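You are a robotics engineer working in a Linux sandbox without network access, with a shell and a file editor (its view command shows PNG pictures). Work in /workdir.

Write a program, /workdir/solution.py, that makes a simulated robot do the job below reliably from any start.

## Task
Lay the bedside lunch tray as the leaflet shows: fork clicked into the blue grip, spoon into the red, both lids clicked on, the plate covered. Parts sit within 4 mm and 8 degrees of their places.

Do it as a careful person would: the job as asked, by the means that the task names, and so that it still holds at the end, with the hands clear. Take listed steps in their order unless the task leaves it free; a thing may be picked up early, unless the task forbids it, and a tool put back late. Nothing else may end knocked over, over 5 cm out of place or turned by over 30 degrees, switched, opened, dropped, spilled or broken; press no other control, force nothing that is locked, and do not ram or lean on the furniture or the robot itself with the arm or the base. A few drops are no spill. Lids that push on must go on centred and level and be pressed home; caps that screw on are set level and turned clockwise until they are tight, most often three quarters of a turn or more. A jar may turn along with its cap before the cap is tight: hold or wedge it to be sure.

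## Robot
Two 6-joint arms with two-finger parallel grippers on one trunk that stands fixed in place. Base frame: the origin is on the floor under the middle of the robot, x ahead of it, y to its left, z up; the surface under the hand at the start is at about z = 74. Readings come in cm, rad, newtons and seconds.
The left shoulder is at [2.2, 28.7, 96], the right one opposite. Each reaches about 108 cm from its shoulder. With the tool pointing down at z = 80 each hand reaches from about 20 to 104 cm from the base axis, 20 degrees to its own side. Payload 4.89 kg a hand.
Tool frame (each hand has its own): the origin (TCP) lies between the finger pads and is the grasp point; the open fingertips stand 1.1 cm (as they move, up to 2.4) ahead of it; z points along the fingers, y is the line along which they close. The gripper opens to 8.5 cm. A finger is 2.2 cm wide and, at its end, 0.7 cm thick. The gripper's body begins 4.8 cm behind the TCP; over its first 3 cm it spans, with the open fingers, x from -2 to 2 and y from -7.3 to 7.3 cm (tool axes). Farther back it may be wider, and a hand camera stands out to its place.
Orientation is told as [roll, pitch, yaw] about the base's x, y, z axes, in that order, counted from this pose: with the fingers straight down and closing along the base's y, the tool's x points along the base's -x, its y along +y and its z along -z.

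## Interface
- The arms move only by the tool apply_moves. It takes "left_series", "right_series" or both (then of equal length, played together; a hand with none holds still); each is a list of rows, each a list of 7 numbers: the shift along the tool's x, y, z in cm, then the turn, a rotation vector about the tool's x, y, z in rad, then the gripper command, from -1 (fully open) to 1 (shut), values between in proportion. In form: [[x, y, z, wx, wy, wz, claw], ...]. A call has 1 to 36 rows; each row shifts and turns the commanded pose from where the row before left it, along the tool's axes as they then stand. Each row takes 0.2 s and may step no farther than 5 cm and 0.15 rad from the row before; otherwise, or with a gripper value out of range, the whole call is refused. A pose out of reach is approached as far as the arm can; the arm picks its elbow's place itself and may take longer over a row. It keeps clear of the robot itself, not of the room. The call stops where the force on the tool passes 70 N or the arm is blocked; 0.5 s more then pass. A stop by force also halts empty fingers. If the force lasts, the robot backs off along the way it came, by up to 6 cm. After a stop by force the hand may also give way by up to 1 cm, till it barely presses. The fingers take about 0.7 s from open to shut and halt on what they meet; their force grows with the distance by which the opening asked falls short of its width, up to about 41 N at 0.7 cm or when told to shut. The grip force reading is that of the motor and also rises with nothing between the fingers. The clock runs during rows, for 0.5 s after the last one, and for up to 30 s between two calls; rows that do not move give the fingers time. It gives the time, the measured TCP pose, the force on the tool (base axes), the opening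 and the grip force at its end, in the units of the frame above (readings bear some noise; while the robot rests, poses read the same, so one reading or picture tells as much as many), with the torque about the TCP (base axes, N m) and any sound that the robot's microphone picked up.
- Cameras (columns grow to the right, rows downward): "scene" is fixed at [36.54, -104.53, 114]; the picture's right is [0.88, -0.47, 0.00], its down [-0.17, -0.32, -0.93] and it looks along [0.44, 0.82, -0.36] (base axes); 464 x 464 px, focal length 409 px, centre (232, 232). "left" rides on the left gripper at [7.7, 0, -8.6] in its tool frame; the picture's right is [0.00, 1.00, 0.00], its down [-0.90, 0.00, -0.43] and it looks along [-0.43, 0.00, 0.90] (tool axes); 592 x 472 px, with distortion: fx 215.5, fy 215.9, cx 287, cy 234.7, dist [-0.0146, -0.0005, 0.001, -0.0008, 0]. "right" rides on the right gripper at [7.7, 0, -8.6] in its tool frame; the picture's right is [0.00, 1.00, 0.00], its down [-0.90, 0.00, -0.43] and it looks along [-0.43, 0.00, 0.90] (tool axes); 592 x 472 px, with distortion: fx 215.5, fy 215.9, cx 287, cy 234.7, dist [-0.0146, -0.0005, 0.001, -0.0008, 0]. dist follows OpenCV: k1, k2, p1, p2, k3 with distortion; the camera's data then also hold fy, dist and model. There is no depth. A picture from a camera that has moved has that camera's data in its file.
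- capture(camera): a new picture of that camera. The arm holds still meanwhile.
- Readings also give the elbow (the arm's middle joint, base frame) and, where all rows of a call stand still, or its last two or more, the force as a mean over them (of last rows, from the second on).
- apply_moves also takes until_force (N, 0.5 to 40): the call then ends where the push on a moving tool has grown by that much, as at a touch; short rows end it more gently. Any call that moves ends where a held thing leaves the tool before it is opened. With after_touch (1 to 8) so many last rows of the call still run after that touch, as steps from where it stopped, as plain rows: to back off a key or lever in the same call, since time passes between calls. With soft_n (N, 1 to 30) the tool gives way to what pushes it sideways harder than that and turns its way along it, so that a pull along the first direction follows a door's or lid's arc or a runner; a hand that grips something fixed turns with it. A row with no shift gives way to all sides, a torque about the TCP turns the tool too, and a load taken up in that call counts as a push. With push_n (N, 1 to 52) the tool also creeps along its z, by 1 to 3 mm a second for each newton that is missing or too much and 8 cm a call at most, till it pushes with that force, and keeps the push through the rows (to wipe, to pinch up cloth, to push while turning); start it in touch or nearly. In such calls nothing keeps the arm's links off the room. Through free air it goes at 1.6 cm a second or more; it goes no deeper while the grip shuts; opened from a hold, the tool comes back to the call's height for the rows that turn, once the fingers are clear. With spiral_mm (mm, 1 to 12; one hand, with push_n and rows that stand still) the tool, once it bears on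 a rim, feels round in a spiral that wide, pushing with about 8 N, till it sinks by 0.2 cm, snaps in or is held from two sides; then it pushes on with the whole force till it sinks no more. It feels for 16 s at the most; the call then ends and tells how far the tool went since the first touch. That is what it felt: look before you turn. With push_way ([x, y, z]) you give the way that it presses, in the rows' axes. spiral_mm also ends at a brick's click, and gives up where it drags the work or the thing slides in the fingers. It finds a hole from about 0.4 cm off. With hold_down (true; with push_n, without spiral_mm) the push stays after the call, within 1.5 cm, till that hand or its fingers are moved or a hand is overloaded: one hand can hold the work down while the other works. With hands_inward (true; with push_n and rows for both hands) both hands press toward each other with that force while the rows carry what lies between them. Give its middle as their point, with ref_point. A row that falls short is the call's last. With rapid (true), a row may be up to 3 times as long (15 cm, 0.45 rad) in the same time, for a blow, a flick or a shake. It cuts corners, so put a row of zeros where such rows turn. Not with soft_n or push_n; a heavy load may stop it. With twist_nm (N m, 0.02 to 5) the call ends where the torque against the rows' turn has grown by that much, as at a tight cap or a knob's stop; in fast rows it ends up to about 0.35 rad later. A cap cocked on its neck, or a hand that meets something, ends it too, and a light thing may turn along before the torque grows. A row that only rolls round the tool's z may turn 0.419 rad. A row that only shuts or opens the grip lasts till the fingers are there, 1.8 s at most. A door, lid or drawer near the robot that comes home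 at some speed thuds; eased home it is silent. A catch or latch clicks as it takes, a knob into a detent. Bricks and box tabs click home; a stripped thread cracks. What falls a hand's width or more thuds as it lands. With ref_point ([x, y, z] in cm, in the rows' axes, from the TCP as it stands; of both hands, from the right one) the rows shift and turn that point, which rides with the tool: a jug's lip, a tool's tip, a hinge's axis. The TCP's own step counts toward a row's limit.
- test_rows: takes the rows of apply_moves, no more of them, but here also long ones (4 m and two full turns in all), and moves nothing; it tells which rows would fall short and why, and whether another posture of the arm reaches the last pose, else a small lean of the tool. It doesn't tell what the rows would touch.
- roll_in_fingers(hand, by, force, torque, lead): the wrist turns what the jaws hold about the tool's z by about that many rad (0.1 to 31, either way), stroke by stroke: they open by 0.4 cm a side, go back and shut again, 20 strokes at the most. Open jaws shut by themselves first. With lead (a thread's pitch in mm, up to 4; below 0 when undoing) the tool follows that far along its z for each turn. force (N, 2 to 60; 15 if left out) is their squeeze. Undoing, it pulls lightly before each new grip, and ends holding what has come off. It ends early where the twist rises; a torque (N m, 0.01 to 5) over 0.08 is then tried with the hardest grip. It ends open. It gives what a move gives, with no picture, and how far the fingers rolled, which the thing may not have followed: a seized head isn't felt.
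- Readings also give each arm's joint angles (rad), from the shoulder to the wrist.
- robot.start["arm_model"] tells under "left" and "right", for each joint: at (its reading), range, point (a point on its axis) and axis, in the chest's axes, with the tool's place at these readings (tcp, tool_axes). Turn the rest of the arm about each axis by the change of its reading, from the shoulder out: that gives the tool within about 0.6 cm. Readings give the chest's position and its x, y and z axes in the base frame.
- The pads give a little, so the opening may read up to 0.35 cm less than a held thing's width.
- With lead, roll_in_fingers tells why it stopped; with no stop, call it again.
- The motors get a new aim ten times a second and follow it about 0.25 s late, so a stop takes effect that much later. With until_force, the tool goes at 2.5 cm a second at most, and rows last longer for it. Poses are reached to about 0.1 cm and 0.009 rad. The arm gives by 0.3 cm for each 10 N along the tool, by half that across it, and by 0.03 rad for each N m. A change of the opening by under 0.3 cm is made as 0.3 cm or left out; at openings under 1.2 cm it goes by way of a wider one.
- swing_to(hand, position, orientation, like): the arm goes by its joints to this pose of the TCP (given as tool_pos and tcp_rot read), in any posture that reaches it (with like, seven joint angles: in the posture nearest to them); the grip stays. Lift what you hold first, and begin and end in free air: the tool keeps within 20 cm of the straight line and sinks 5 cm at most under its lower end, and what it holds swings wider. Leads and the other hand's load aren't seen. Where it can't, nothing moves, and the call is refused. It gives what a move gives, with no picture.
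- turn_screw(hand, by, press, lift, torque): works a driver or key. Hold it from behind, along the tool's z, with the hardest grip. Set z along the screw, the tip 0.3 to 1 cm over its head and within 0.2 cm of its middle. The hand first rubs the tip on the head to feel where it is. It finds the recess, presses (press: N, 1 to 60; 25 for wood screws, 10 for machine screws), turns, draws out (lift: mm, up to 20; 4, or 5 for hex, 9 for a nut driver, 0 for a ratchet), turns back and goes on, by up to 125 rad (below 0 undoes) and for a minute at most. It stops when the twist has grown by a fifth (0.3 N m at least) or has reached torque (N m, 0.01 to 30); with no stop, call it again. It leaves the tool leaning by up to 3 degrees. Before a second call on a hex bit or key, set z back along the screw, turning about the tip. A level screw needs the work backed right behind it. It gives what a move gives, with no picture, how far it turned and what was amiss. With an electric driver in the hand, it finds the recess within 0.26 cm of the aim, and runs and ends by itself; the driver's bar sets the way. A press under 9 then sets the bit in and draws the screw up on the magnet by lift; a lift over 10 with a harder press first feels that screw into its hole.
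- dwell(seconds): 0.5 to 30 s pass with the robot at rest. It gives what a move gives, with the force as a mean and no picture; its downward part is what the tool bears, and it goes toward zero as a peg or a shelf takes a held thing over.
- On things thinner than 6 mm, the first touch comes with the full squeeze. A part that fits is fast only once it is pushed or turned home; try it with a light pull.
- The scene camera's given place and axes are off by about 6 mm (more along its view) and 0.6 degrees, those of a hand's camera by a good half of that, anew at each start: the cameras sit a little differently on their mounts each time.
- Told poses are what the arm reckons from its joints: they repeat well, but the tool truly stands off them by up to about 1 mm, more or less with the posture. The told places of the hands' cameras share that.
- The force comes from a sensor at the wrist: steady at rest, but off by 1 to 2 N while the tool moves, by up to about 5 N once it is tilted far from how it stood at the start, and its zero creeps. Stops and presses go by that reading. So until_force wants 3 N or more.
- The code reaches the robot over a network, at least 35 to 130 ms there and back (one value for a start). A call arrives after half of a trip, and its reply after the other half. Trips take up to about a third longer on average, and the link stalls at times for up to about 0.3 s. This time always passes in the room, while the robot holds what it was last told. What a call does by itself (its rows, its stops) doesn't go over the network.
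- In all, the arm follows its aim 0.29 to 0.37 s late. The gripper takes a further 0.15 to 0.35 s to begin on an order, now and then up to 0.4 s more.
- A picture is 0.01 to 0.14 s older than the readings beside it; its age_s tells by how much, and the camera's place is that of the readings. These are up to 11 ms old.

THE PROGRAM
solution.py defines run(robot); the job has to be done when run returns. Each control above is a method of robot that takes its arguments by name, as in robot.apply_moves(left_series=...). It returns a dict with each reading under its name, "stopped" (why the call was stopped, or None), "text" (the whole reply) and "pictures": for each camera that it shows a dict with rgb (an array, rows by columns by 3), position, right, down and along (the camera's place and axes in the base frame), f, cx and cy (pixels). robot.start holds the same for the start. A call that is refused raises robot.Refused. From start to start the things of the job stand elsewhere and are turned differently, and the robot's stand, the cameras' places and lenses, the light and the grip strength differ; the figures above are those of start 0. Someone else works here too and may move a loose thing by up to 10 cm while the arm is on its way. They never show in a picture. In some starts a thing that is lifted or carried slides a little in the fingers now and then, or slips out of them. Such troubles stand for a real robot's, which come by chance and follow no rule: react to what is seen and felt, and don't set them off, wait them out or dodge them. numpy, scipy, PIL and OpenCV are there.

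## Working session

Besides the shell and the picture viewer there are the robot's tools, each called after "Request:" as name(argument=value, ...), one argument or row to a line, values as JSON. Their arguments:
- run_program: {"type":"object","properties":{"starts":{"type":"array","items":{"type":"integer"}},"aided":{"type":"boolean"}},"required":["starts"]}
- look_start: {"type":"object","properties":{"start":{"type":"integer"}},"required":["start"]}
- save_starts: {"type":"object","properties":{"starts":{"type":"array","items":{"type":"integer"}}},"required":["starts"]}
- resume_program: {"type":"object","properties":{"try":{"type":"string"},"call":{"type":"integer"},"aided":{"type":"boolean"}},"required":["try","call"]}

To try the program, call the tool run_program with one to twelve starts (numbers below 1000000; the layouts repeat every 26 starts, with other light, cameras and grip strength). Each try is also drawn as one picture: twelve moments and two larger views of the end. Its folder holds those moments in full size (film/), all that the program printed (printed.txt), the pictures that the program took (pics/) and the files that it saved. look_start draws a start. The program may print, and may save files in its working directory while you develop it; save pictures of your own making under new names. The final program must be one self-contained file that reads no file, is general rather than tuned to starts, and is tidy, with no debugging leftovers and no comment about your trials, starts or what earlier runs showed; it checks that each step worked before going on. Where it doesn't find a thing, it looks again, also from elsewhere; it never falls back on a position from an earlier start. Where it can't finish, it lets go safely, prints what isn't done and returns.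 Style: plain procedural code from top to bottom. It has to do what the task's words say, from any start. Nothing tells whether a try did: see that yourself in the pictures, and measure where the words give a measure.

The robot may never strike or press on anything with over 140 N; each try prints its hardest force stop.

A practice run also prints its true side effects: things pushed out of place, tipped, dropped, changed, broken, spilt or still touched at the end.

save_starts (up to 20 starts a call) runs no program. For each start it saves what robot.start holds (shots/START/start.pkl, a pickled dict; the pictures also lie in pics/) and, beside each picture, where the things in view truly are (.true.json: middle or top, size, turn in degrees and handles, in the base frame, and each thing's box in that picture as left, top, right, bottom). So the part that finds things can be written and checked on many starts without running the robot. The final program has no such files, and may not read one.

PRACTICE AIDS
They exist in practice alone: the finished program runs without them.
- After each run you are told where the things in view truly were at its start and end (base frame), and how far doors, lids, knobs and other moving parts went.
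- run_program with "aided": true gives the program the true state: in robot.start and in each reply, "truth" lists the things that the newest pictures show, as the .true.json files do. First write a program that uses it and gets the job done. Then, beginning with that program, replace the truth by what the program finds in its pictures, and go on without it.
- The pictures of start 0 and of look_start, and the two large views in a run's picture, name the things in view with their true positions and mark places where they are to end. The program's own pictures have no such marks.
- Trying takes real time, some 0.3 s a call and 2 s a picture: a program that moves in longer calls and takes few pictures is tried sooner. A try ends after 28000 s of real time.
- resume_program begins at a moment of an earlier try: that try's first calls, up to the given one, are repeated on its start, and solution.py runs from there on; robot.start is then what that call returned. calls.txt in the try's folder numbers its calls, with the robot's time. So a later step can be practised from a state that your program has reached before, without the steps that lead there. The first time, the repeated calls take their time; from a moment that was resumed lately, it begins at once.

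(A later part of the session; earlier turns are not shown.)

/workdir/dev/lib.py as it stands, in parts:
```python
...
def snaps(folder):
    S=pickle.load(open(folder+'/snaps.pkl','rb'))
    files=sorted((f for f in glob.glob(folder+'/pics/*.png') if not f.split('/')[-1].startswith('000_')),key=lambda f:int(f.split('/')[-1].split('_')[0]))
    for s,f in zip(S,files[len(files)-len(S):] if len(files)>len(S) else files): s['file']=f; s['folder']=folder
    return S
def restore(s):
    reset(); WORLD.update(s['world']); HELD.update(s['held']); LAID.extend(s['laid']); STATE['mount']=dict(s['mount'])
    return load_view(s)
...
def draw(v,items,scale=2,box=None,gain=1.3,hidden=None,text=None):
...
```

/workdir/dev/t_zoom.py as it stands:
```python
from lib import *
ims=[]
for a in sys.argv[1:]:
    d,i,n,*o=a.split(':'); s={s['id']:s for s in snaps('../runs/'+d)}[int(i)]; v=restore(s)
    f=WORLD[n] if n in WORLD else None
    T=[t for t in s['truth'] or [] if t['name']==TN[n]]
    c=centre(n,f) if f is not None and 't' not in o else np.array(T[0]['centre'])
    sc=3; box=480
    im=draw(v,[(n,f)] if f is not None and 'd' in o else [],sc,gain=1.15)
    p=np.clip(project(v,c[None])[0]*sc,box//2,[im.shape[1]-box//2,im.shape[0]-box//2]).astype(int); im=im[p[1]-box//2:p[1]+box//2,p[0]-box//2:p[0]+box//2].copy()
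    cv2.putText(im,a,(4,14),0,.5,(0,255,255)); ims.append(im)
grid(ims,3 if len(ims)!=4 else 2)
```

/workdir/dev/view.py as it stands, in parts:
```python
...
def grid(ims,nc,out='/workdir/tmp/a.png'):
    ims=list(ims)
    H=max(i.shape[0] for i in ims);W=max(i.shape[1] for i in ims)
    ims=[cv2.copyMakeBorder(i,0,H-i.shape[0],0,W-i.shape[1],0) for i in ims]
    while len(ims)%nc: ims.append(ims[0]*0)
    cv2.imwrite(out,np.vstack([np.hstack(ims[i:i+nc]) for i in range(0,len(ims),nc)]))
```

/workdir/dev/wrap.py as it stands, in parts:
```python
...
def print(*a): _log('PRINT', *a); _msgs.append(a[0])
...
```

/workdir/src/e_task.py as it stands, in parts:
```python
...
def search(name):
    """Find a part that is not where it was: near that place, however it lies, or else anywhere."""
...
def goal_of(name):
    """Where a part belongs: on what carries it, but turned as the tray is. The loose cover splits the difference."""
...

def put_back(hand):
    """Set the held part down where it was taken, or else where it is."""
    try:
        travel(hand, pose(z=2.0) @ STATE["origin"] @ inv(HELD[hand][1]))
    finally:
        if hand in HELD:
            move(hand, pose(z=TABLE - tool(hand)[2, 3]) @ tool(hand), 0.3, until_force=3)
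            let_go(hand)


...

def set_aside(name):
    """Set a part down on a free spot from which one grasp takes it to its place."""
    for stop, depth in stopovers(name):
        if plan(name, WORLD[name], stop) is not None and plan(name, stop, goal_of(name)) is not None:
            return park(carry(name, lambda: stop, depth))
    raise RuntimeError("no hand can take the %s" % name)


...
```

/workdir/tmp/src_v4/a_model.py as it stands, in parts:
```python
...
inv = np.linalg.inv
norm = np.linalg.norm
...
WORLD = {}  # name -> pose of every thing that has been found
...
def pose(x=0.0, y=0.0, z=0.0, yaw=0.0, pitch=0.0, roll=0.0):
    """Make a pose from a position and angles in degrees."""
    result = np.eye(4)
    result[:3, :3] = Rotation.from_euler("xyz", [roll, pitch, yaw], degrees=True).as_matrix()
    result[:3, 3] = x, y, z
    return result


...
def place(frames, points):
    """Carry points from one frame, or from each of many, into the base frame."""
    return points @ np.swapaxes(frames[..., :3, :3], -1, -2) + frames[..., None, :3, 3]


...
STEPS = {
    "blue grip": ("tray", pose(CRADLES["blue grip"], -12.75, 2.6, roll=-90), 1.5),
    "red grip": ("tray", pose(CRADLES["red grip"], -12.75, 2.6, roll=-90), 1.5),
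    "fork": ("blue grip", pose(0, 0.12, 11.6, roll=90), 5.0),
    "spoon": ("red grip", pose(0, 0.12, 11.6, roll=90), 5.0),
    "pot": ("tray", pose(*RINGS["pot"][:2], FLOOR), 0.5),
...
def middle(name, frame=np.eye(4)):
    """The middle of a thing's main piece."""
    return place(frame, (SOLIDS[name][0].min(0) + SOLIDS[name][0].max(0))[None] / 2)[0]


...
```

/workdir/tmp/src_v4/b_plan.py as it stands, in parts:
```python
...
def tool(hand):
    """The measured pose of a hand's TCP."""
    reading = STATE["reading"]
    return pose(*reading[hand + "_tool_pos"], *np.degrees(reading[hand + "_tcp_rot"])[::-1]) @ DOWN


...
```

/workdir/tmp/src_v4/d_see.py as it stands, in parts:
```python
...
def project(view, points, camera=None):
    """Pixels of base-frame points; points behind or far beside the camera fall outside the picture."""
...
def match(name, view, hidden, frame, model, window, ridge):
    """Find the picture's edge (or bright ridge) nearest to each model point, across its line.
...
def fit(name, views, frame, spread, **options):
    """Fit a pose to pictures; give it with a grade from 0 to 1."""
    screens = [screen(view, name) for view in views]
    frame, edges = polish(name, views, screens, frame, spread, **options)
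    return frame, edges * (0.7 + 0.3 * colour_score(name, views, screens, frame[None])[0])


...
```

View /workdir/tmp/a.png

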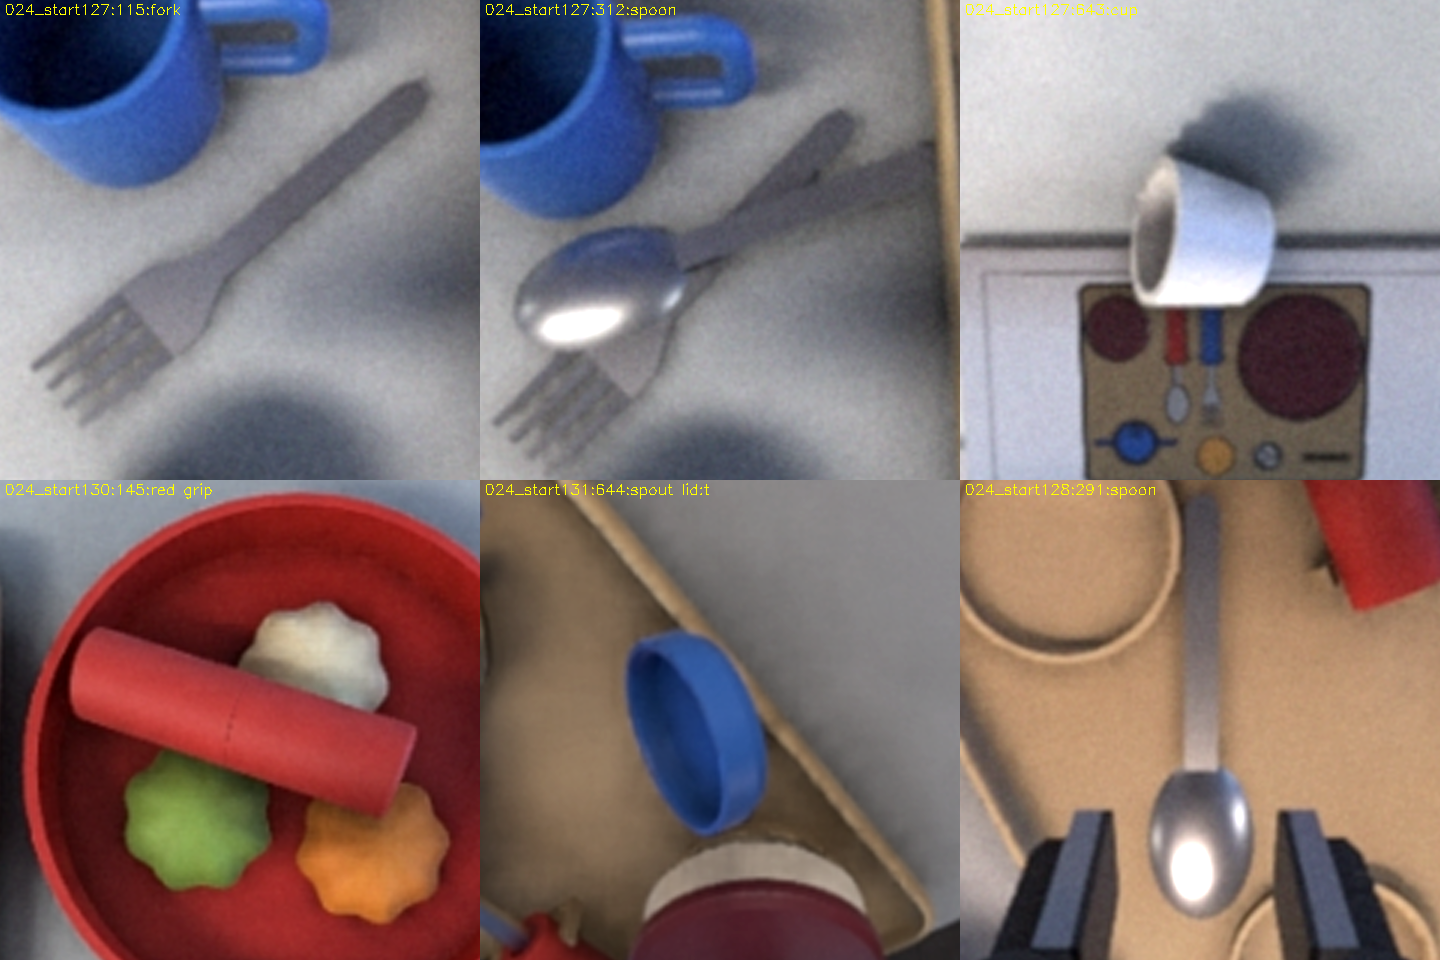

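```bash
cd /workdir; awk '{t=$1+0; if(t>=490&&t<=504 || t>=1130&&t<=1285)print}' runs/024_start132/log.txt | grep -vE "= (find|fit)" | cut -c1-150 | grep -vE "\.[0-9]+ [lr] (2|[0-9][0-9])  " | head -70; cd dev;  python t_zoom.py "024_start132:247:card" "024_start132:724:card" "024_start132:722:card" "024_start132:607:card" "024_start132:669:card" "024_start132:676:card"
```

```text
 493.6        photo 241 left recheck_load:
 493.6      = recheck_load (left) -> v241 ERR card [-0.08  0.    0.05] tilt 0/2 yaw -89/-90.0 
 495.0      .243 l 12 until=3 [ 64.73 -11.06  78.8 ] F [-1.6 -0.3  1.1] w 6.02 g 18.4  the force on the tool changed by as much as w 
 499.3      .245 l 5  [ 64.24 -11.11  82.42] F [-0.5  0.   0. ] w 6.78 g 0.0   
 502.5      .247 l 3  [ 63.68 -11.09  86.06] F [-0.5 -0.2 -0.9] w 7.62 g 0.0   
 503.9    photo 248 left carry:card
 503.9    = recheck (card) -> 0.06 ERR card [-0.11  0.06  0.  ] tilt 0/0 yaw -89/-89.0 
 503.9    = misplaced (card) -> 0.13  
 503.9  > lay (plate, 0)
1135.8    photo 545 left look_at:
1135.8    = misplaced (pot) -> 0.26  
1135.8    = misplaced (cup) -> 0.32  
1135.8    = misplaced (cover) -> 0.27  
1135.8    = misplaced (holder) -> 0.07  
1135.8    = misplaced (beaker) -> 0.06  
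1135.8  = inspect  -> None ERR tray [ 0.05  0.04 -0.05] tilt 0/0 yaw 91/91.0 
1135.8  > lay (card, 1)
1135.8    > search (card)
1146.2      photo 548 right look_at:
1149.5      photo 550 right look_at:
1155.0      photo 552 right look_at:
1158.9      photo 554 right look_at:
1158.9      .555 r 9  [ 64.47 -11.07  89.5 ] F [ 0.1 -0.1  1. ] w 8.51 g 0.1   
1165.4      photo 556 right look_at:
1168.7      photo 558 right look_at:
1174.2      photo 560 right look_at:
1178.1      photo 562 right look_at:
1178.1    = search  -> None ERR card [0.19 0.04 0.04] tilt 8/8 yaw -90/-89.0 5s
1178.1    > inspect ()
1186.6      photo 565 left look_at:
1189.9      photo 567 left look_at:
1195.3      photo 569 left look_at:
1202.9      photo 571 left look_at:
1202.9      = misplaced (pot) -> 0.25  
1202.9      = misplaced (cup) -> 0.33  
1202.9      = misplaced (cover) -> 0.28  
1202.9      = misplaced (holder) -> 0.09  
1202.9      = misplaced (beaker) -> 0.04  
1202.9    = inspect  -> None ERR tray [ 0.05  0.04 -0.05] tilt 0/0 yaw 91/91.0 
1210.0    = misplaced (card) -> 1.40  
1210.0    = plan (card) -> (right, <-0.00 -0.00 4.07|-90 0 180>, 0.00, <64.97 -11.11 74.70|-89 0 0>)  
1210.0    > take (card, f)
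1210.0      = plan (card) -> (right, <-0.00 -0.00 4.07|-90 0 180>, 0.00, <64.97 -11.11 74.70|-89 0 0>)  
1214.9      photo 574 right look_at:
1216.9      .576 r 6  [ 64.01 -11.08  86.25] F [-0.2 -0.9  2. ] w 7.65 g 0.0   
1218.9      photo 577 right take:card
1218.9      = recheck (card) -> 0.05 ERR card [0.17 0.01 0.04] tilt 8/8 yaw -89/-89.0 
1222.6      photo 581 right take:card
1222.6      = recheck (card) -> 0.04 ERR card [0.15 0.03 0.04] tilt 8/8 yaw -89/-89.0 
1222.6      = gone (spout lid) -> True  
1222.6      > search (spout lid)
1224.7        .583 r 6  [ 60.93 -23.25  95.  ] F [-0.3 -0.1  1.4] w 8.51 g 0.0   
1227.7        photo 584 right look_at:
1231.0        photo 586 right look_at:
1236.5        photo 588 right look_at:
1240.5        photo 590 right look_at:
1240.5        .591 r 9  [ 65.28 -23.43  86.84] F [-0.3 -0.1  1.5] w 8.51 g 0.0   
1246.3        photo 592 right look_at:
1249.8        photo 594 right look_at:
1255.5        photo 596 right look_at:
1259.4        photo 598 right look_at:
1259.4      = search  -> None ERR spout lid [ 0.1   0.03 -0.01] tilt 0/0 yaw -81/-82.0 5s
1259.4      = plan (card) -> (right, <-0.00 -0.00 4.07|-90 0 180>, 0.00, <64.97 -11.11 74.70|-89 0 0>)  
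1262.3      .600 r 7  [ 64.   -11.09  86.35] F [-0.2 -0.9  1.9] w 7.65 g 0.2   
1264.5      photo 601 right take:card
1264.5      = recheck (card) -> 0.01 ERR card [0.15 0.03 0.04] tilt 8/8 yaw -89/-89.0 
1266.0      photo 603 right take:card
1266.0      = recheck (card) -> 0.04 ERR card [0.17 0.05 0.04] tilt 8/8 yaw -89/-89.0 
1266.0      .604 r 10 until=4 [ 64.51 -11.07  78.82] F [ 0.  -0.7  1.8] w 7.65 g 0.0   
1271.3    = take  -> (right, <64.97 -11.11 74.70|-89 0 0>)  8sTraceback (most recent call last):
  File "/workdir/dev/t_zoom.py", line 4, in <module>
    d,i,n,*o=a.split(':'); s={s['id']:s for s in snaps('../runs/'+d)}[int(i)]; v=restore(s)
                             ~~~~~~~~~~~~~~~~~~~~~~~~~~~~~~~~~~~~~~~~^^^^^^^^
KeyError: 247
```

View /workdir/tmp/a.png

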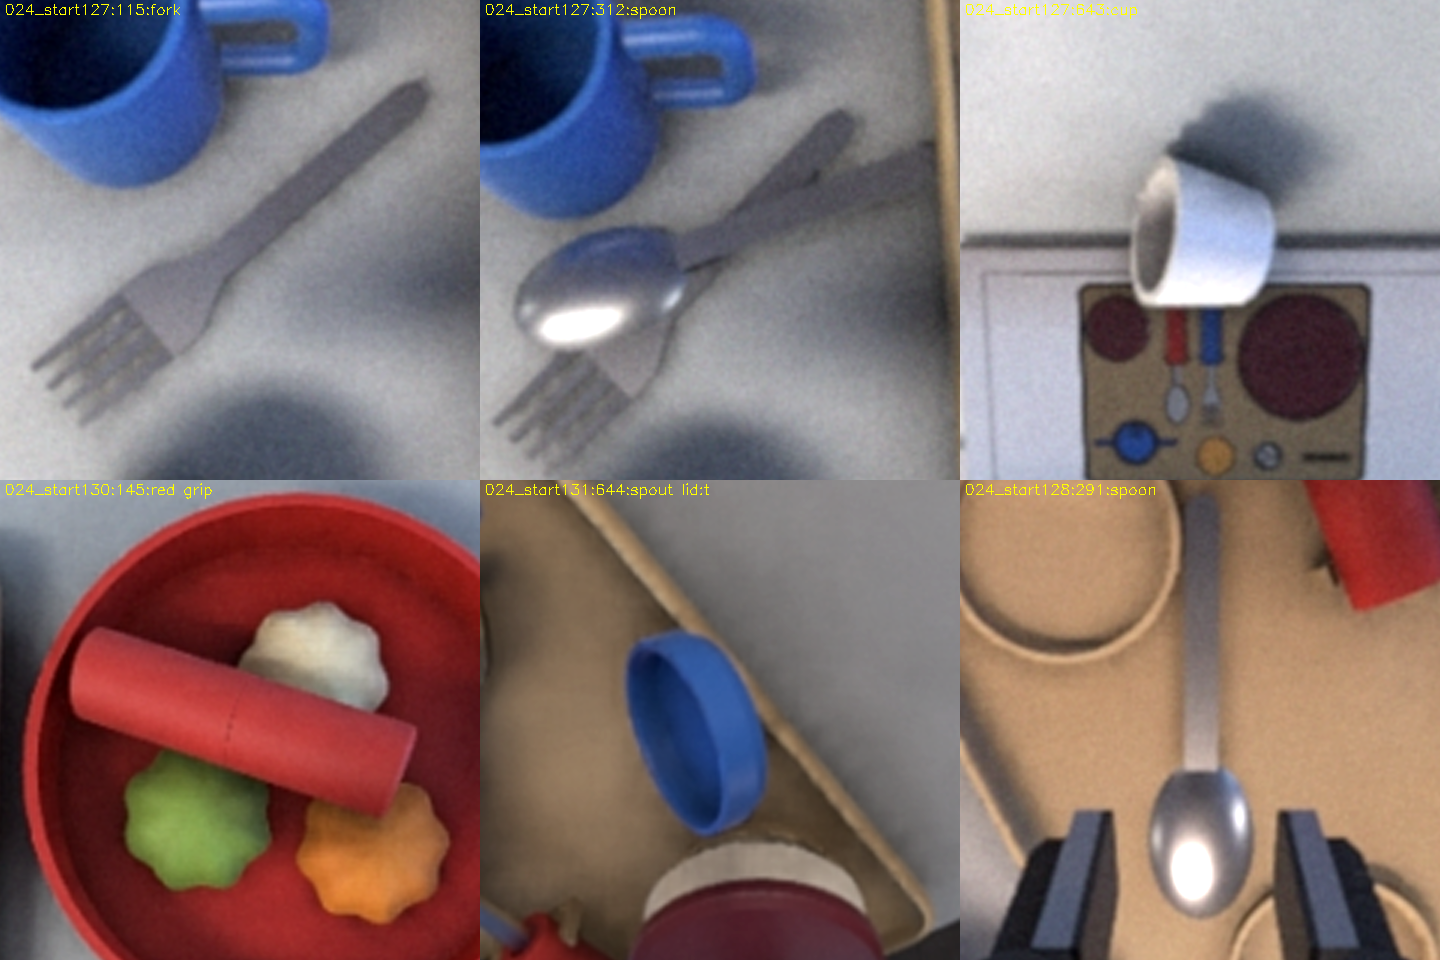

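```bash
cd /workdir/dev;  python t_zoom.py "024_start132:248:card" "024_start132:556:card" "024_start132:558:card" "024_start132:607:card" "024_start132:669:card" "024_start132:724:card"; python - <<'E'
from lib import *
for s in snaps('../runs/024_start132'):
    for t in s['truth'] or []:
        if t['name']=='diet card' and 240<s['id']<560 and s['id']%3==0: print(s['id'],s['tag'][-30:],t['centre'],t['tilt'],t['yaw'])
E
```

```text
261 te/lay:plate/attempt:/lay_all: [64.9, -11.1, 77.2] 0 -89.0
270 te/lay:plate/attempt:/lay_all: [64.9, -11.1, 77.2] 0 -89.0
276 te/lay:plate/attempt:/lay_all: [64.9, -11.1, 77.2] 0 -89.0
282 te/lay:plate/attempt:/lay_all: [64.9, -11.1, 77.2] 0 -89.0
288 t:/lay:plate/attempt:/lay_all: [64.9, -11.1, 77.2] 0 -89.0
300 te/lay:plate/attempt:/lay_all: [64.9, -11.1, 77.2] 0 -89.0
306 te/lay:plate/attempt:/lay_all: [64.9, -11.1, 77.2] 0 -89.0
315 te/lay:plate/attempt:/lay_all: [64.9, -11.1, 77.2] 0 -89.0
318 er/lay:cover/attempt:/lay_all: [64.9, -11.1, 77.2] 0 -89.0
321 er/lay:cover/attempt:/lay_all: [64.9, -11.1, 77.2] 0 -89.0
327 er/lay:cover/attempt:/lay_all: [64.9, -11.1, 77.2] 0 -89.0
333 er/lay:cover/attempt:/lay_all: [64.9, -11.1, 77.2] 0 -89.0
339 er/lay:cover/attempt:/lay_all: [64.9, -11.1, 77.2] 0 -89.0
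345 er/lay:cover/attempt:/lay_all: [64.9, -11.1, 77.2] 0 -89.0
351 t:/lay:cover/attempt:/lay_all: [64.9, -11.1, 77.2] 0 -89.0
378 er/lay:cover/attempt:/lay_all: [64.9, -11.1, 77.2] 0 -89.0
381 owl/lay:bowl/attempt:/lay_all: [64.9, -11.1, 77.2] 0 -89.0
387 owl/lay:bowl/attempt:/lay_all: [64.9, -11.1, 77.2] 0 -89.0
426 lay:bowl lid/attempt:/lay_all: [64.9, -11.1, 77.2] 0 -89.0
462 r/lay:holder/attempt:/lay_all: [64.9, -11.1, 77.2] 0 -89.0
495 r/lay:beaker/attempt:/lay_all: [64.6, -11.1, 77.2] 8 -89.0
501 r/lay:beaker/attempt:/lay_all: [64.6, -11.1, 77.2] 8 -89.0
513 :/lay:beaker/attempt:/lay_all: [64.6, -11.1, 77.2] 8 -89.0
543 nd:/inspect:/attempt:/lay_all: [64.6, -11.1, 77.2] 8 -89.0
552 ard/lay:card/attempt:/lay_all: [64.6, -11.1, 77.2] 8 -89.0
558 ard/lay:card/attempt:/lay_all: [64.6, -11.1, 77.2] 8 -89.0
```

View /workdir/tmp/a.png

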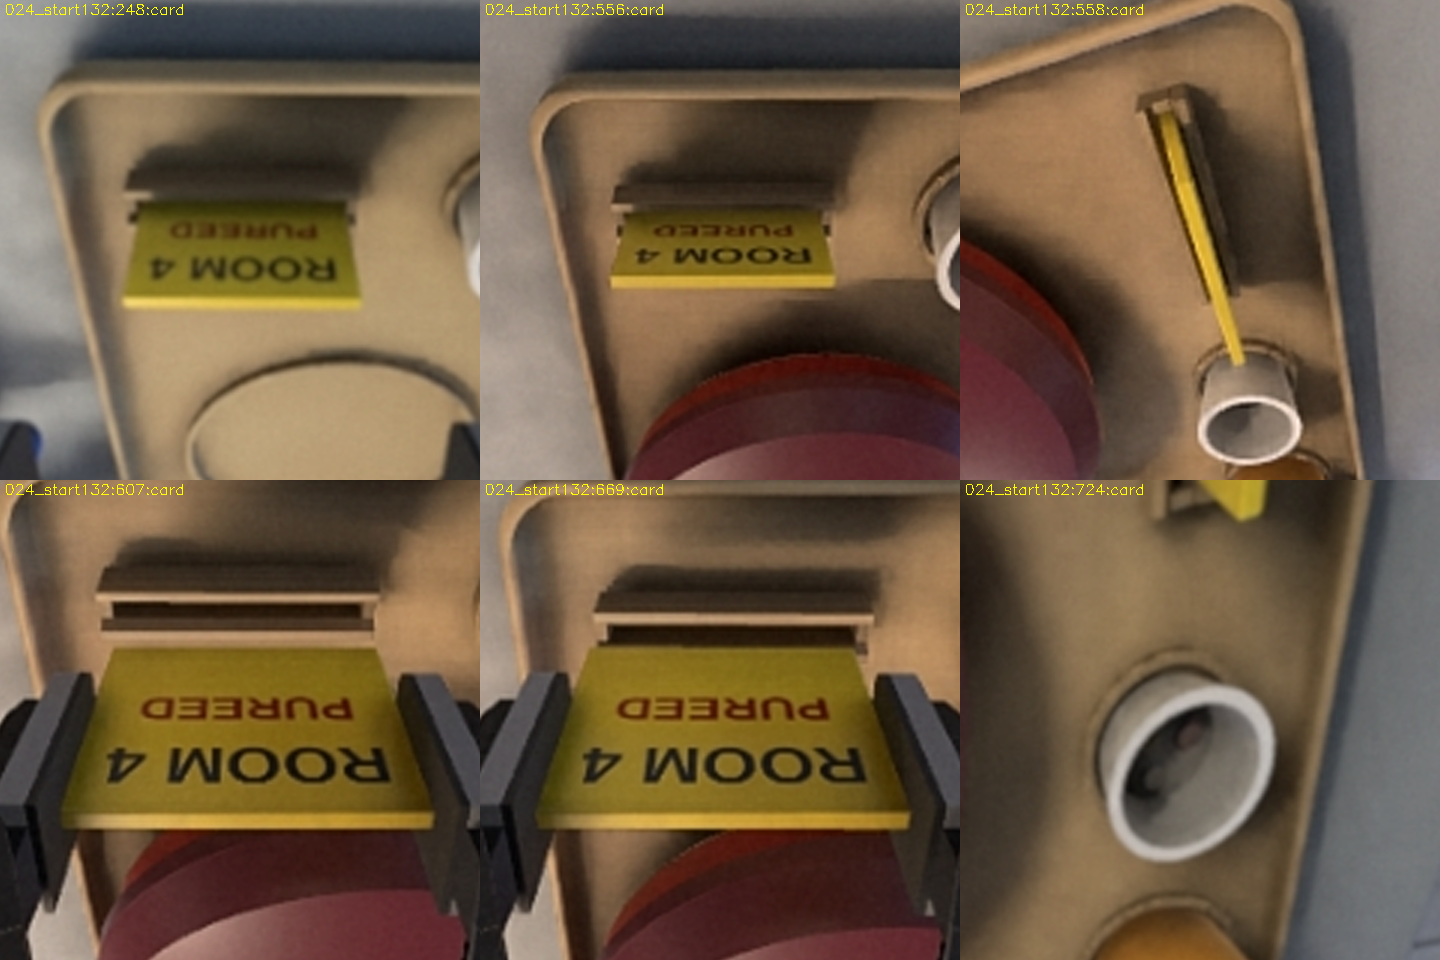

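```bash
cd /workdir/dev; cat > t_nudge.py <<'E'
import glob,re,sys,collections
C=collections.defaultdict(list)
for d in sorted(sum((glob.glob('../runs/'+a) for a in sys.argv[1:]),[])):
    cur=None;n=None
    for l in open(d+'/log.txt'):
        m=re.search(r'> lay \((.*), \d',l)
        if m: cur=m.group(1)
        if re.search(r'> (put|thread) \(',l): n=0
        if n is not None and re.search(r'until=[34] ',l) and ' w 0.0 ' not in l: n+=1
        if n is not None and (re.search(r'photo \d+ \w+ carry|> push_till|! (put|thread)',l)):
            if n: C[cur].append(n if n<3 else '%d@%s'%(n,d[8:].replace('start','')))
            n=None
for k,v in C.items(): print(k,len(v),'twice',v.count(2),[x for x in v if isinstance(x,str)])
E
python t_nudge.py '02[2-4]_*'; python - <<'E'
import glob,re,numpy as np
# error of the held card across the jaws
for d in sorted(glob.glob('../runs/02[2-4]_*')):
    L=[l for l in open(d+'/log.txt') if 'recheck_load' in l and 'ERR card' in l]
    if L: print(d[8:],[re.search(r'\[(.*?)\]',l).group(1) for l in L[1:2]],end='; ')
E
```

```text
fork 28 twice 2 ['13@024_126', '3@024_126', '13@024_126', '13@024_126', '13@024_126', '13@024_126', '13@024_126']
spoon 33 twice 2 ['13@024_126', '13@024_126', '13@024_126', '13@024_126', '13@024_126', '13@024_126', '13@024_126', '13@024_129', '13@024_129', '13@024_129', '13@024_129', '13@024_129', '13@024_129', '13@024_129']
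bowl lid 23 twice 2 []
spout lid 22 twice 1 ['4@024_127']
blue grip 16 twice 0 ['3@024_130']
red grip 15 twice 0 ['6@024_128']
pot 22 twice 0 ['13@024_126', '13@024_126', '13@024_126', '13@024_126', '13@024_126', '13@024_126', '13@024_126', '13@024_126']
cup 15 twice 1 []
card 20 twice 0 ['8@023_112', '4@023_117', '4@023_124', '6@024_128', '13@024_130', '13@024_132']
plate 16 twice 0 []
cover 19 twice 0 ['5@024_130', '13@024_130', '13@024_130', '6@024_130']
bowl 16 twice 1 []
holder 16 twice 0 []
beaker 16 twice 0 []
022_start111 ['-0.08 -0.03 -0.01']; 022_start114 ['0.23 0.2  0.02']; 022_start118 [' 0.1   0.03 -0.41']; 022_start119 [' 0.01 -0.05  0.06']; 022_start120 [' 0.1   0.09 -0.04']; 022_start121 ['-0.07 -0.05  0.04']; 022_start122 [' 0.03  0.04 -0.07']; 023_start112 ['-0.27 -0.04  0.05']; 023_start113 [' 0.08 -0.02 -0.04']; 023_start115 ['-0.05  0.05  0.02']; 023_start116 ['-0.01  0.02  0.04']; 023_start117 ['-0.1   0.07  0.02']; 023_start121 ['-0.02 -0.17 -0.  ']; 023_start123 ['-0.12 -0.08  0.04']; 023_start124 ['-0.08  0.03 -0.01']; 024_start125 ['0.08 0.13 0.01']; 024_start126 ['-0.09  0.11 -0.05']; 024_start127 ['-0.03 -0.03  0.02']; 024_start128 [' 0.1   0.15 -0.04']; 024_start129 ['-0.1   0.01  0.  ']; 024_start130 [' 0.   -0.14 -0.09']; 024_start131 ['-0.13 -0.07 -0.06']; 024_start132 ['-0.08  0.    0.05']; 
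```

```bash
cd /workdir/dev; cat > t_rel.py <<'E'
from lib import *
import re
part=sys.argv[1]
for d in sorted(sum((glob.glob('../runs/'+a) for a in sys.argv[2:]),[])):
    S=snaps(d); L=open(d+'/log.txt').read().split('\n')
    hov=[s for s in S if s['tag'].startswith('recheck_load') and '/put:'+part in s['tag'] and 'set_aside' not in s['tag'] and 'put_back' not in s['tag']]
    prev=-99
    for k,s in enumerate(hov):
        if s['id']-prev>9:
            v=restore(s); h=s['hand']
            pads=tool(h)@pose(z=1.5)
            f,g=fit(part,[v],WORLD[part],(0.15,0.05,0,0.02,0.05,0.03),pivot=pads); it=inv(tool(h))@f
            goal=goal_of(part); t2,g2=fit('tray',[v],WORLD['tray'],(0.2,0.2,0,0,0,0.004),pivot=goal)
            off=(inv(WORLD['tray'])@t2@STEPS[part][1])[:2,3]-STEPS[part][1][:2,3]
            # contacts that follow
            i=[j for j,l in enumerate(L) if 'photo %d '%s['id'] in l][0]; out=[]
            for l in L[i:]:
                if 'carry:' in l or '! put' in l: break
                m=re.search(r'until=3 \[(.*?)\]',l)
                if m:
                    p=np.array(m.group(1).split(),float); T=goal@inv(it); T2=goal@pose(yaw=180)@inv(it); T=min((T,T2),key=lambda T:norm(T[:3,:3]-tool(h)[:3,:3])); e=WORLD['tray'][:3,:3].T@(p-T[:3,3]); out.append('(%.2f %.2f|%.1f)'%tuple(e))
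            print(d[8:].replace('start',''),h[0],'y in tool %.2f'%place(it,middle(part)[None])[0,1],'tray off',off.round(2),'%.2f'%g2,' '.join(out))
        prev=s['id']
E
python t_rel.py card '02[2-4]_*'
```

```text
022_111 r y in tool -0.05 tray off [0.02 0.02] 0.64 (0.01 0.02|0.1) (0.02 -6.82|-0.6) (4.06 -13.73|4.2) (32.02 -20.52|1.5) (29.08 -18.07|4.0) (27.08 -2.04|0.2) (27.16 -2.00|4.6) (27.22 -2.02|7.0)Traceback (most recent call last):
  File "/workdir/dev/t_rel.py", line 5, in <module>
    S=snaps(d); L=open(d+'/log.txt').read().split('\n')
  File "/workdir/dev/lib.py", line 13, in snaps
    S=pickle.load(open(folder+'/snaps.pkl','rb'))
                  ~~~~^^^^^^^^^^^^^^^^^^^^^^^^^^
FileNotFoundError: [Errno 2] No such file or directory: '../runs/022_start112/snaps.pkl'
```

```bash
cd /workdir/dev; sed -i "s/    S=snaps(d); L=/    if not os.path.exists(d+'\/snaps.pkl'): continue\n    S=snaps(d); L=/; s/if 'carry:' in l or '! put' in l: break/if 'carry:' in l or '! put' in l or '> lay' in l: break/" t_rel.py; python t_rel.py card '02[2-4]_*' | cut -c1-330
```

```text
022_111 r y in tool -0.05 tray off [0.02 0.02] 0.64 (0.01 0.02|0.1)
022_114 l y in tool 0.21 tray off [-0.18  0.19] 0.43 (-0.05 0.06|1.1) (0.01 -0.12|1.2) (0.08 0.14|0.9) (-0.05 -0.20|1.3) (0.26 0.11|1.0) (-0.16 -0.09|1.2) (0.10 0.23|1.0) (0.08 -0.35|1.3) (0.32 0.15|1.0) (-0.21 -0.36|1.3) (0.33 -0.27|1.3) (-0.18 0.20|0.1)
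022_118 l y in tool 0.02 tray off [-0.01 -0.  ] 0.70 (-0.01 0.44|1.0) (0.04 0.45|1.2) (0.04 0.51|1.2) (0.05 0.29|0.0)
022_118 r y in tool 0.04 tray off [-0.02 -0.07] 0.55 (-0.03 -0.05|-0.0)
022_119 r y in tool -0.07 tray off [0.03 0.1 ] 0.53 (0.01 -0.03|1.0) (0.02 0.05|0.1)
022_120 l y in tool -0.01 tray off [0.05 0.09] 0.57 (0.07 0.07|0.0)
022_121 l y in tool -0.13 tray off [0.05 0.04] 0.53 (0.14 -0.00|1.0) (0.08 0.04|0.1)
022_121 l y in tool -0.03 tray off [0.04 0.23] 0.36 (0.01 -0.92|1.5) (0.04 -0.91|1.5) (-0.01 -0.76|1.5) (0.06 -1.07|1.5) (0.23 -0.75|1.5) (-0.19 -0.86|1.5) (0.05 -0.54|1.5) (0.11 -1.09|1.5) (0.23 -0.62|1.5) (-0.23 -1.05|1.5) (0.32 -1.05|1.4) (-0.18 -0.55|1.5) (0.12 -0.84|1.5)
022_122 l y in tool 0.05 tray off [0.04 0.07] 0.56 (-0.03 0.04|0.9) (-0.02 -0.00|0.0)
023_112 l y in tool -0.05 tray off [ 0.13 -0.2 ] 0.55 (0.05 0.05|1.2) (-0.06 -0.12|1.0) (0.05 0.19|1.2) (0.01 -0.17|1.0) (0.18 0.04|1.2) (-0.26 -0.10|1.1) (0.03 0.27|1.2) (0.03 -0.25|0.0)
023_113 l y in tool -0.07 tray off [-0.05  0.2 ] 0.66 (0.02 -0.02|0.0)
023_115 l y in tool 0.02 tray off [0.08 0.06] 0.56 (-0.03 0.03|0.1)
023_116 l y in tool 0.00 tray off [0.02 0.1 ] 0.56 (0.03 0.02|0.3)
023_117 l y in tool 0.01 tray off [ 0.02 -0.15] 0.54 (0.05 -0.02|1.1) (0.04 -0.05|1.0) (0.06 0.19|1.2) (0.05 -0.14|0.0)
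023_121 l y in tool -0.15 tray off [0.08 0.03] 0.53 (-0.05 -0.07|0.0)
023_123 l y in tool -0.01 tray off [0.04 0.  ] 0.60 (-0.03 -0.02|0.0)
023_124 l y in tool 0.02 tray off [ 0.02 -0.  ] 0.54 (-0.05 0.02|1.0) (0.09 -0.08|0.9) (0.03 0.06|1.1) (0.01 -0.11|0.0)
024_125 r y in tool 0.08 tray off [0.   0.05] 0.52 (-0.00 -0.01|0.0)
024_126 l y in tool 0.08 tray off [0.01 0.05] 0.51 (0.05 0.03|0.0)
024_127 l y in tool -0.11 tray off [0.04 0.01] 0.57 (0.03 -0.03|0.0)
024_128 l y in tool 0.06 tray off [-0.09  0.08] 0.57 (0.02 0.08|0.9) (0.01 0.02|0.9) (0.04 0.13|0.9) (0.03 -0.05|0.9) (0.20 0.02|0.9) (-0.20 0.05|0.0)
024_129 r y in tool 0.00 tray off [-0.02  0.02] 0.78 (0.02 -0.04|-2.0)
024_129 r y in tool 0.11 tray off [0.03 0.05] 0.62 (-0.03 -0.00|0.1)
024_130 l y in tool -0.10 tray off [0.22 0.17] 0.55 (-0.01 0.10|0.8) (0.02 0.07|0.8) (0.00 0.14|0.8) (0.01 -0.12|1.1) (0.19 0.08|0.8) (-0.16 0.04|0.9) (0.03 0.21|0.9) (0.00 -0.32|1.2) (0.26 0.15|0.8) (-0.24 -0.29|1.2) (0.21 -0.32|1.1) (-0.22 0.22|0.9) (-0.01 0.02|0.9)
024_130 r y in tool 0.03 tray off [-0.06  0.02] 0.70 (-0.05 0.04|0.1)
024_131 l y in tool -0.03 tray off [0.09 0.01] 0.57 (0.03 0.03|-0.0)
024_132 l y in tool 0.01 tray off [-0.   -0.08] 0.64 (0.03 0.01|0.0)
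024_132 r y in tool 0.09 tray off [ 0.03 -0.1 ] 0.58 (-0.08 -0.04|0.9) (-0.04 -0.10|0.9) (-0.01 0.03|0.9) (-0.03 -0.15|1.0) (0.21 -0.02|0.9) (-0.18 -0.09|0.9) (-0.00 0.25|1.2) (-0.03 -0.21|1.0) (0.31 0.27|1.2) (-0.25 -0.24|1.1) (0.24 -0.21|1.0) (-0.19 0.22|1.2) (-0.02 -0.03|0.9)
```

```bash
cd /workdir/dev; cat > t_nat.py <<'E'
import glob,re,sys
n=0;runs=0
for d in sorted(sum((glob.glob('../runs/'+a) for a in sys.argv[1:]),[])):
    try: L=open(d+'/log.txt').read().split('\n')
    except: continue
    runs+=1; inj=-99; out=[]; took=0
    for l in L:
        if not l.strip() or not re.match(r' *[\d.]+ ',l): continue
        t=float(l.split()[0])
        if 'INJECT' in l: inj=t
        if '= take' in l: took=t
        m=re.search(r'PRINT \d+ s: the (.*) (fell|has turned)',l)
        if m and t-inj>10: out.append('%s%s+%d'%(m.group(1),'' if m.group(2)=='fell' else '(turn)',t-took))
    if out: print(d[8:],out); n+=len(out)
print(n,runs)
E
python t_nat.py '019_*' '02*'; awk '{t=$1+0; if(t>=1800&&t<=1826)print}' ../runs/024_start127/log.txt | grep -vE "= (find|fit)" | cut -c1-150; python - <<'E'
from lib import *
s={s['id']:s for s in snaps('../runs/024_start127')}
im=cv2.imread(s[643]['file']); im2=cv2.imread(s[662]['file']); cv2.imwrite('../tmp/a.png',cv2.resize(np.hstack([im,im2]),None,fx=1.3,fy=1.3))
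E
```

```text
021_start10 ['plate+3']
021_start2 ['spoon+1', 'beaker+4']
021_start5 ['plate+1']
022_start121 ['card+1', 'card+1', 'card+6', 'card+1', 'card+1', 'card+1']
023_start113 ['cup+4']
023_start121 ['plate+3']
023_start123 ['spoon+3', 'spout lid+7']
024_start126 ['fork+93', 'fork+33', 'spoon+89', 'cover+3']
024_start128 ['pot+6', 'plate+3', 'bowl+4']
024_start129 ['spoon+1', 'card+7']
23 37
1800.8    = misplaced (cup) -> 60.23  
1800.8    = plan (cup) -> (right, <-0.59 2.27 3.26|-40 -60 180>, 0.30, <78.43 13.27 74.70|14 0 0>)  
1800.8    > take (cup, f)
1800.8      = plan (cup) -> (right, <-0.59 2.27 3.26|-40 -60 180>, 0.30, <78.43 13.27 74.70|14 0 0>)  
1800.8      .654 r 18  [ 81.22   3.82 101.4 ] F [-0.3  0.7  1. ] w 8.53 g 0.0   
1806.1      photo 655 right look_at:
1806.1      .656 r 2  [ 81.21   3.81 101.4 ] F [0.5 0.4 0.7] w 5.84 g 0.1   
1808.2      .657 r 14  [92.97 -8.33 84.39] F [-0.8  2.2  1.5] w 5.84 g 0.1   
1811.8      photo 658 right take:cup
1811.8      = recheck (cup) -> 0.06 ERR cup [-0.09  0.04 -0.06] tilt 84/83 yaw -25/-22.0 
1811.8      .659 r 2  [93.58 -8.2  83.18] F [-1.2  1.4  2.1] w 5.84 g 0.0   
1813.4      .660 r 2  [93.51 -8.31 83.19] F [-0.6  1.4  1.2] w 5.84 g 0.1   
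1814.5      .661 r 2  [93.52 -8.33 83.19] F [-0.3  0.9  1. ] w 5.84 g 0.1   
1815.7      photo 662 right take:cup
1815.7      = recheck (cup) -> 0.03 ERR cup [-0.07  0.05 -0.06] tilt 84/83 yaw -25/-22.0 
1815.7      .663 r 10 until=4 [95.68 -7.91 78.01] F [-0.6  1.5  2.7] w 5.84 g 0.0  the force on the tool changed by as much as w 
1819.6      .664 r 2  [95.64 -7.9  77.97] F [-0.5  1.8  2.8] w 3.56 g 0.3   
1821.4      .665 r 2  [95.64 -7.91 78.01] F [0.2 1.7 3. ] w 5.84 g 0.1   
1823.0      .666 r 5  [92.93 -8.37 84.27] F [-0.4  1.7  0.1] w 5.84 g 0.0   
1824.7    ! take RuntimeError('the cup could not be grasped')
1824.7  ! lay RuntimeError('the cup could not be grasped')
1824.7  PRINT 1825 s: the cup could not be grasped
1824.7  > lay (cup, 4)
1824.7    > search (cup)
1824.7      .667 r 2  [92.93 -8.37 84.27] F [-0.4  1.9  0.5] w 8.53 g 0.0   
```

View /workdir/tmp/a.png

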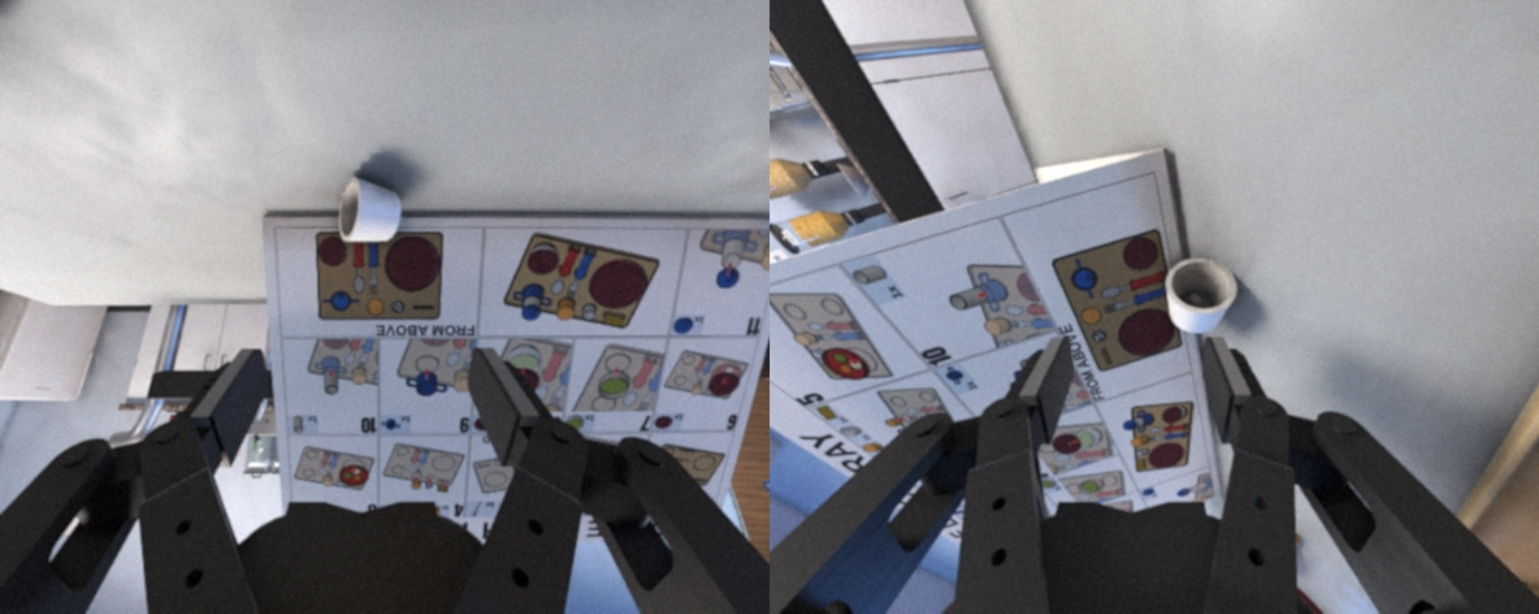

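```bash
cd /workdir/dev; python - <<'E'
from lib import *
ims=[]
for d in ('024_start128','024_start125'):
    S=[s for s in snaps('../runs/'+d) if 'inspect' in s['tag'] and 'spoon' in s['laid']][:4]
    for s in S:
        v=restore(s); sc=5; box=360
        im=draw(v,[],sc,gain=1.1); c=(place(WORLD['spoon'],np.array([[-2.4,3.,0]])))
        p=np.clip(project(v,c)[0]*sc,box//2,[im.shape[1]-box//2,im.shape[0]-box//2]).astype(int); im=im[p[1]-box//2:p[1]+box//2,p[0]-box//2:p[0]+box//2].copy(); ims.append(im)
        print(d,s['id'],[ (t['name'],t['centre'],t['size'],t['tilt'],t['yaw']) for t in s['truth'] if 'short' in t['name']])
grid(ims,4)
E
```

```text
024_start128 327 [('short fork', [65.6, -7.7, 76.8], [2.5, 0.7, 13.8], 90, 91.0), ('short spoon', [65.4, -12.4, 76.7], [3.4, 0.6, 13.2], 90, -89.0)]
024_start128 329 [('short fork', [65.6, -7.7, 76.8], [2.5, 0.7, 13.8], 90, 91.0), ('short spoon', [65.4, -12.4, 76.7], [3.4, 0.6, 13.2], 90, -89.0)]
024_start128 331 [('short fork', [65.6, -7.7, 76.8], [2.5, 0.7, 13.8], 90, 91.0), ('short spoon', [65.4, -12.4, 76.7], [3.4, 0.6, 13.2], 90, -89.0)]
024_start128 333 [('short fork', [65.6, -7.7, 76.8], [2.5, 0.7, 13.8], 90, 91.0), ('short spoon', [65.4, -12.4, 76.7], [3.4, 0.6, 13.2], 90, -89.0)]
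024_start125 233 [('short fork', [73.3, -11.9, 76.7], [2.5, 0.7, 13.8], 90, 90.0), ('short spoon', [73.0, -16.6, 76.5], [3.4, 0.6, 13.2], 90, 90.0)]
024_start125 235 [('short fork', [73.3, -11.9, 76.7], [2.5, 0.7, 13.8], 90, 90.0), ('short spoon', [73.0, -16.6, 76.5], [3.4, 0.6, 13.2], 90, 90.0)]
024_start125 237 [('short fork', [73.3, -11.9, 76.7], [2.5, 0.7, 13.8], 90, 90.0), ('short spoon', [73.0, -16.6, 76.5], [3.4, 0.6, 13.2], 90, 90.0)]
024_start125 239 [('short fork', [73.3, -11.9, 76.7], [2.5, 0.7, 13.8], 90, 90.0), ('short spoon', [73.0, -16.6, 76.5], [3.4, 0.6, 13.2], 90, 90.0)]
```

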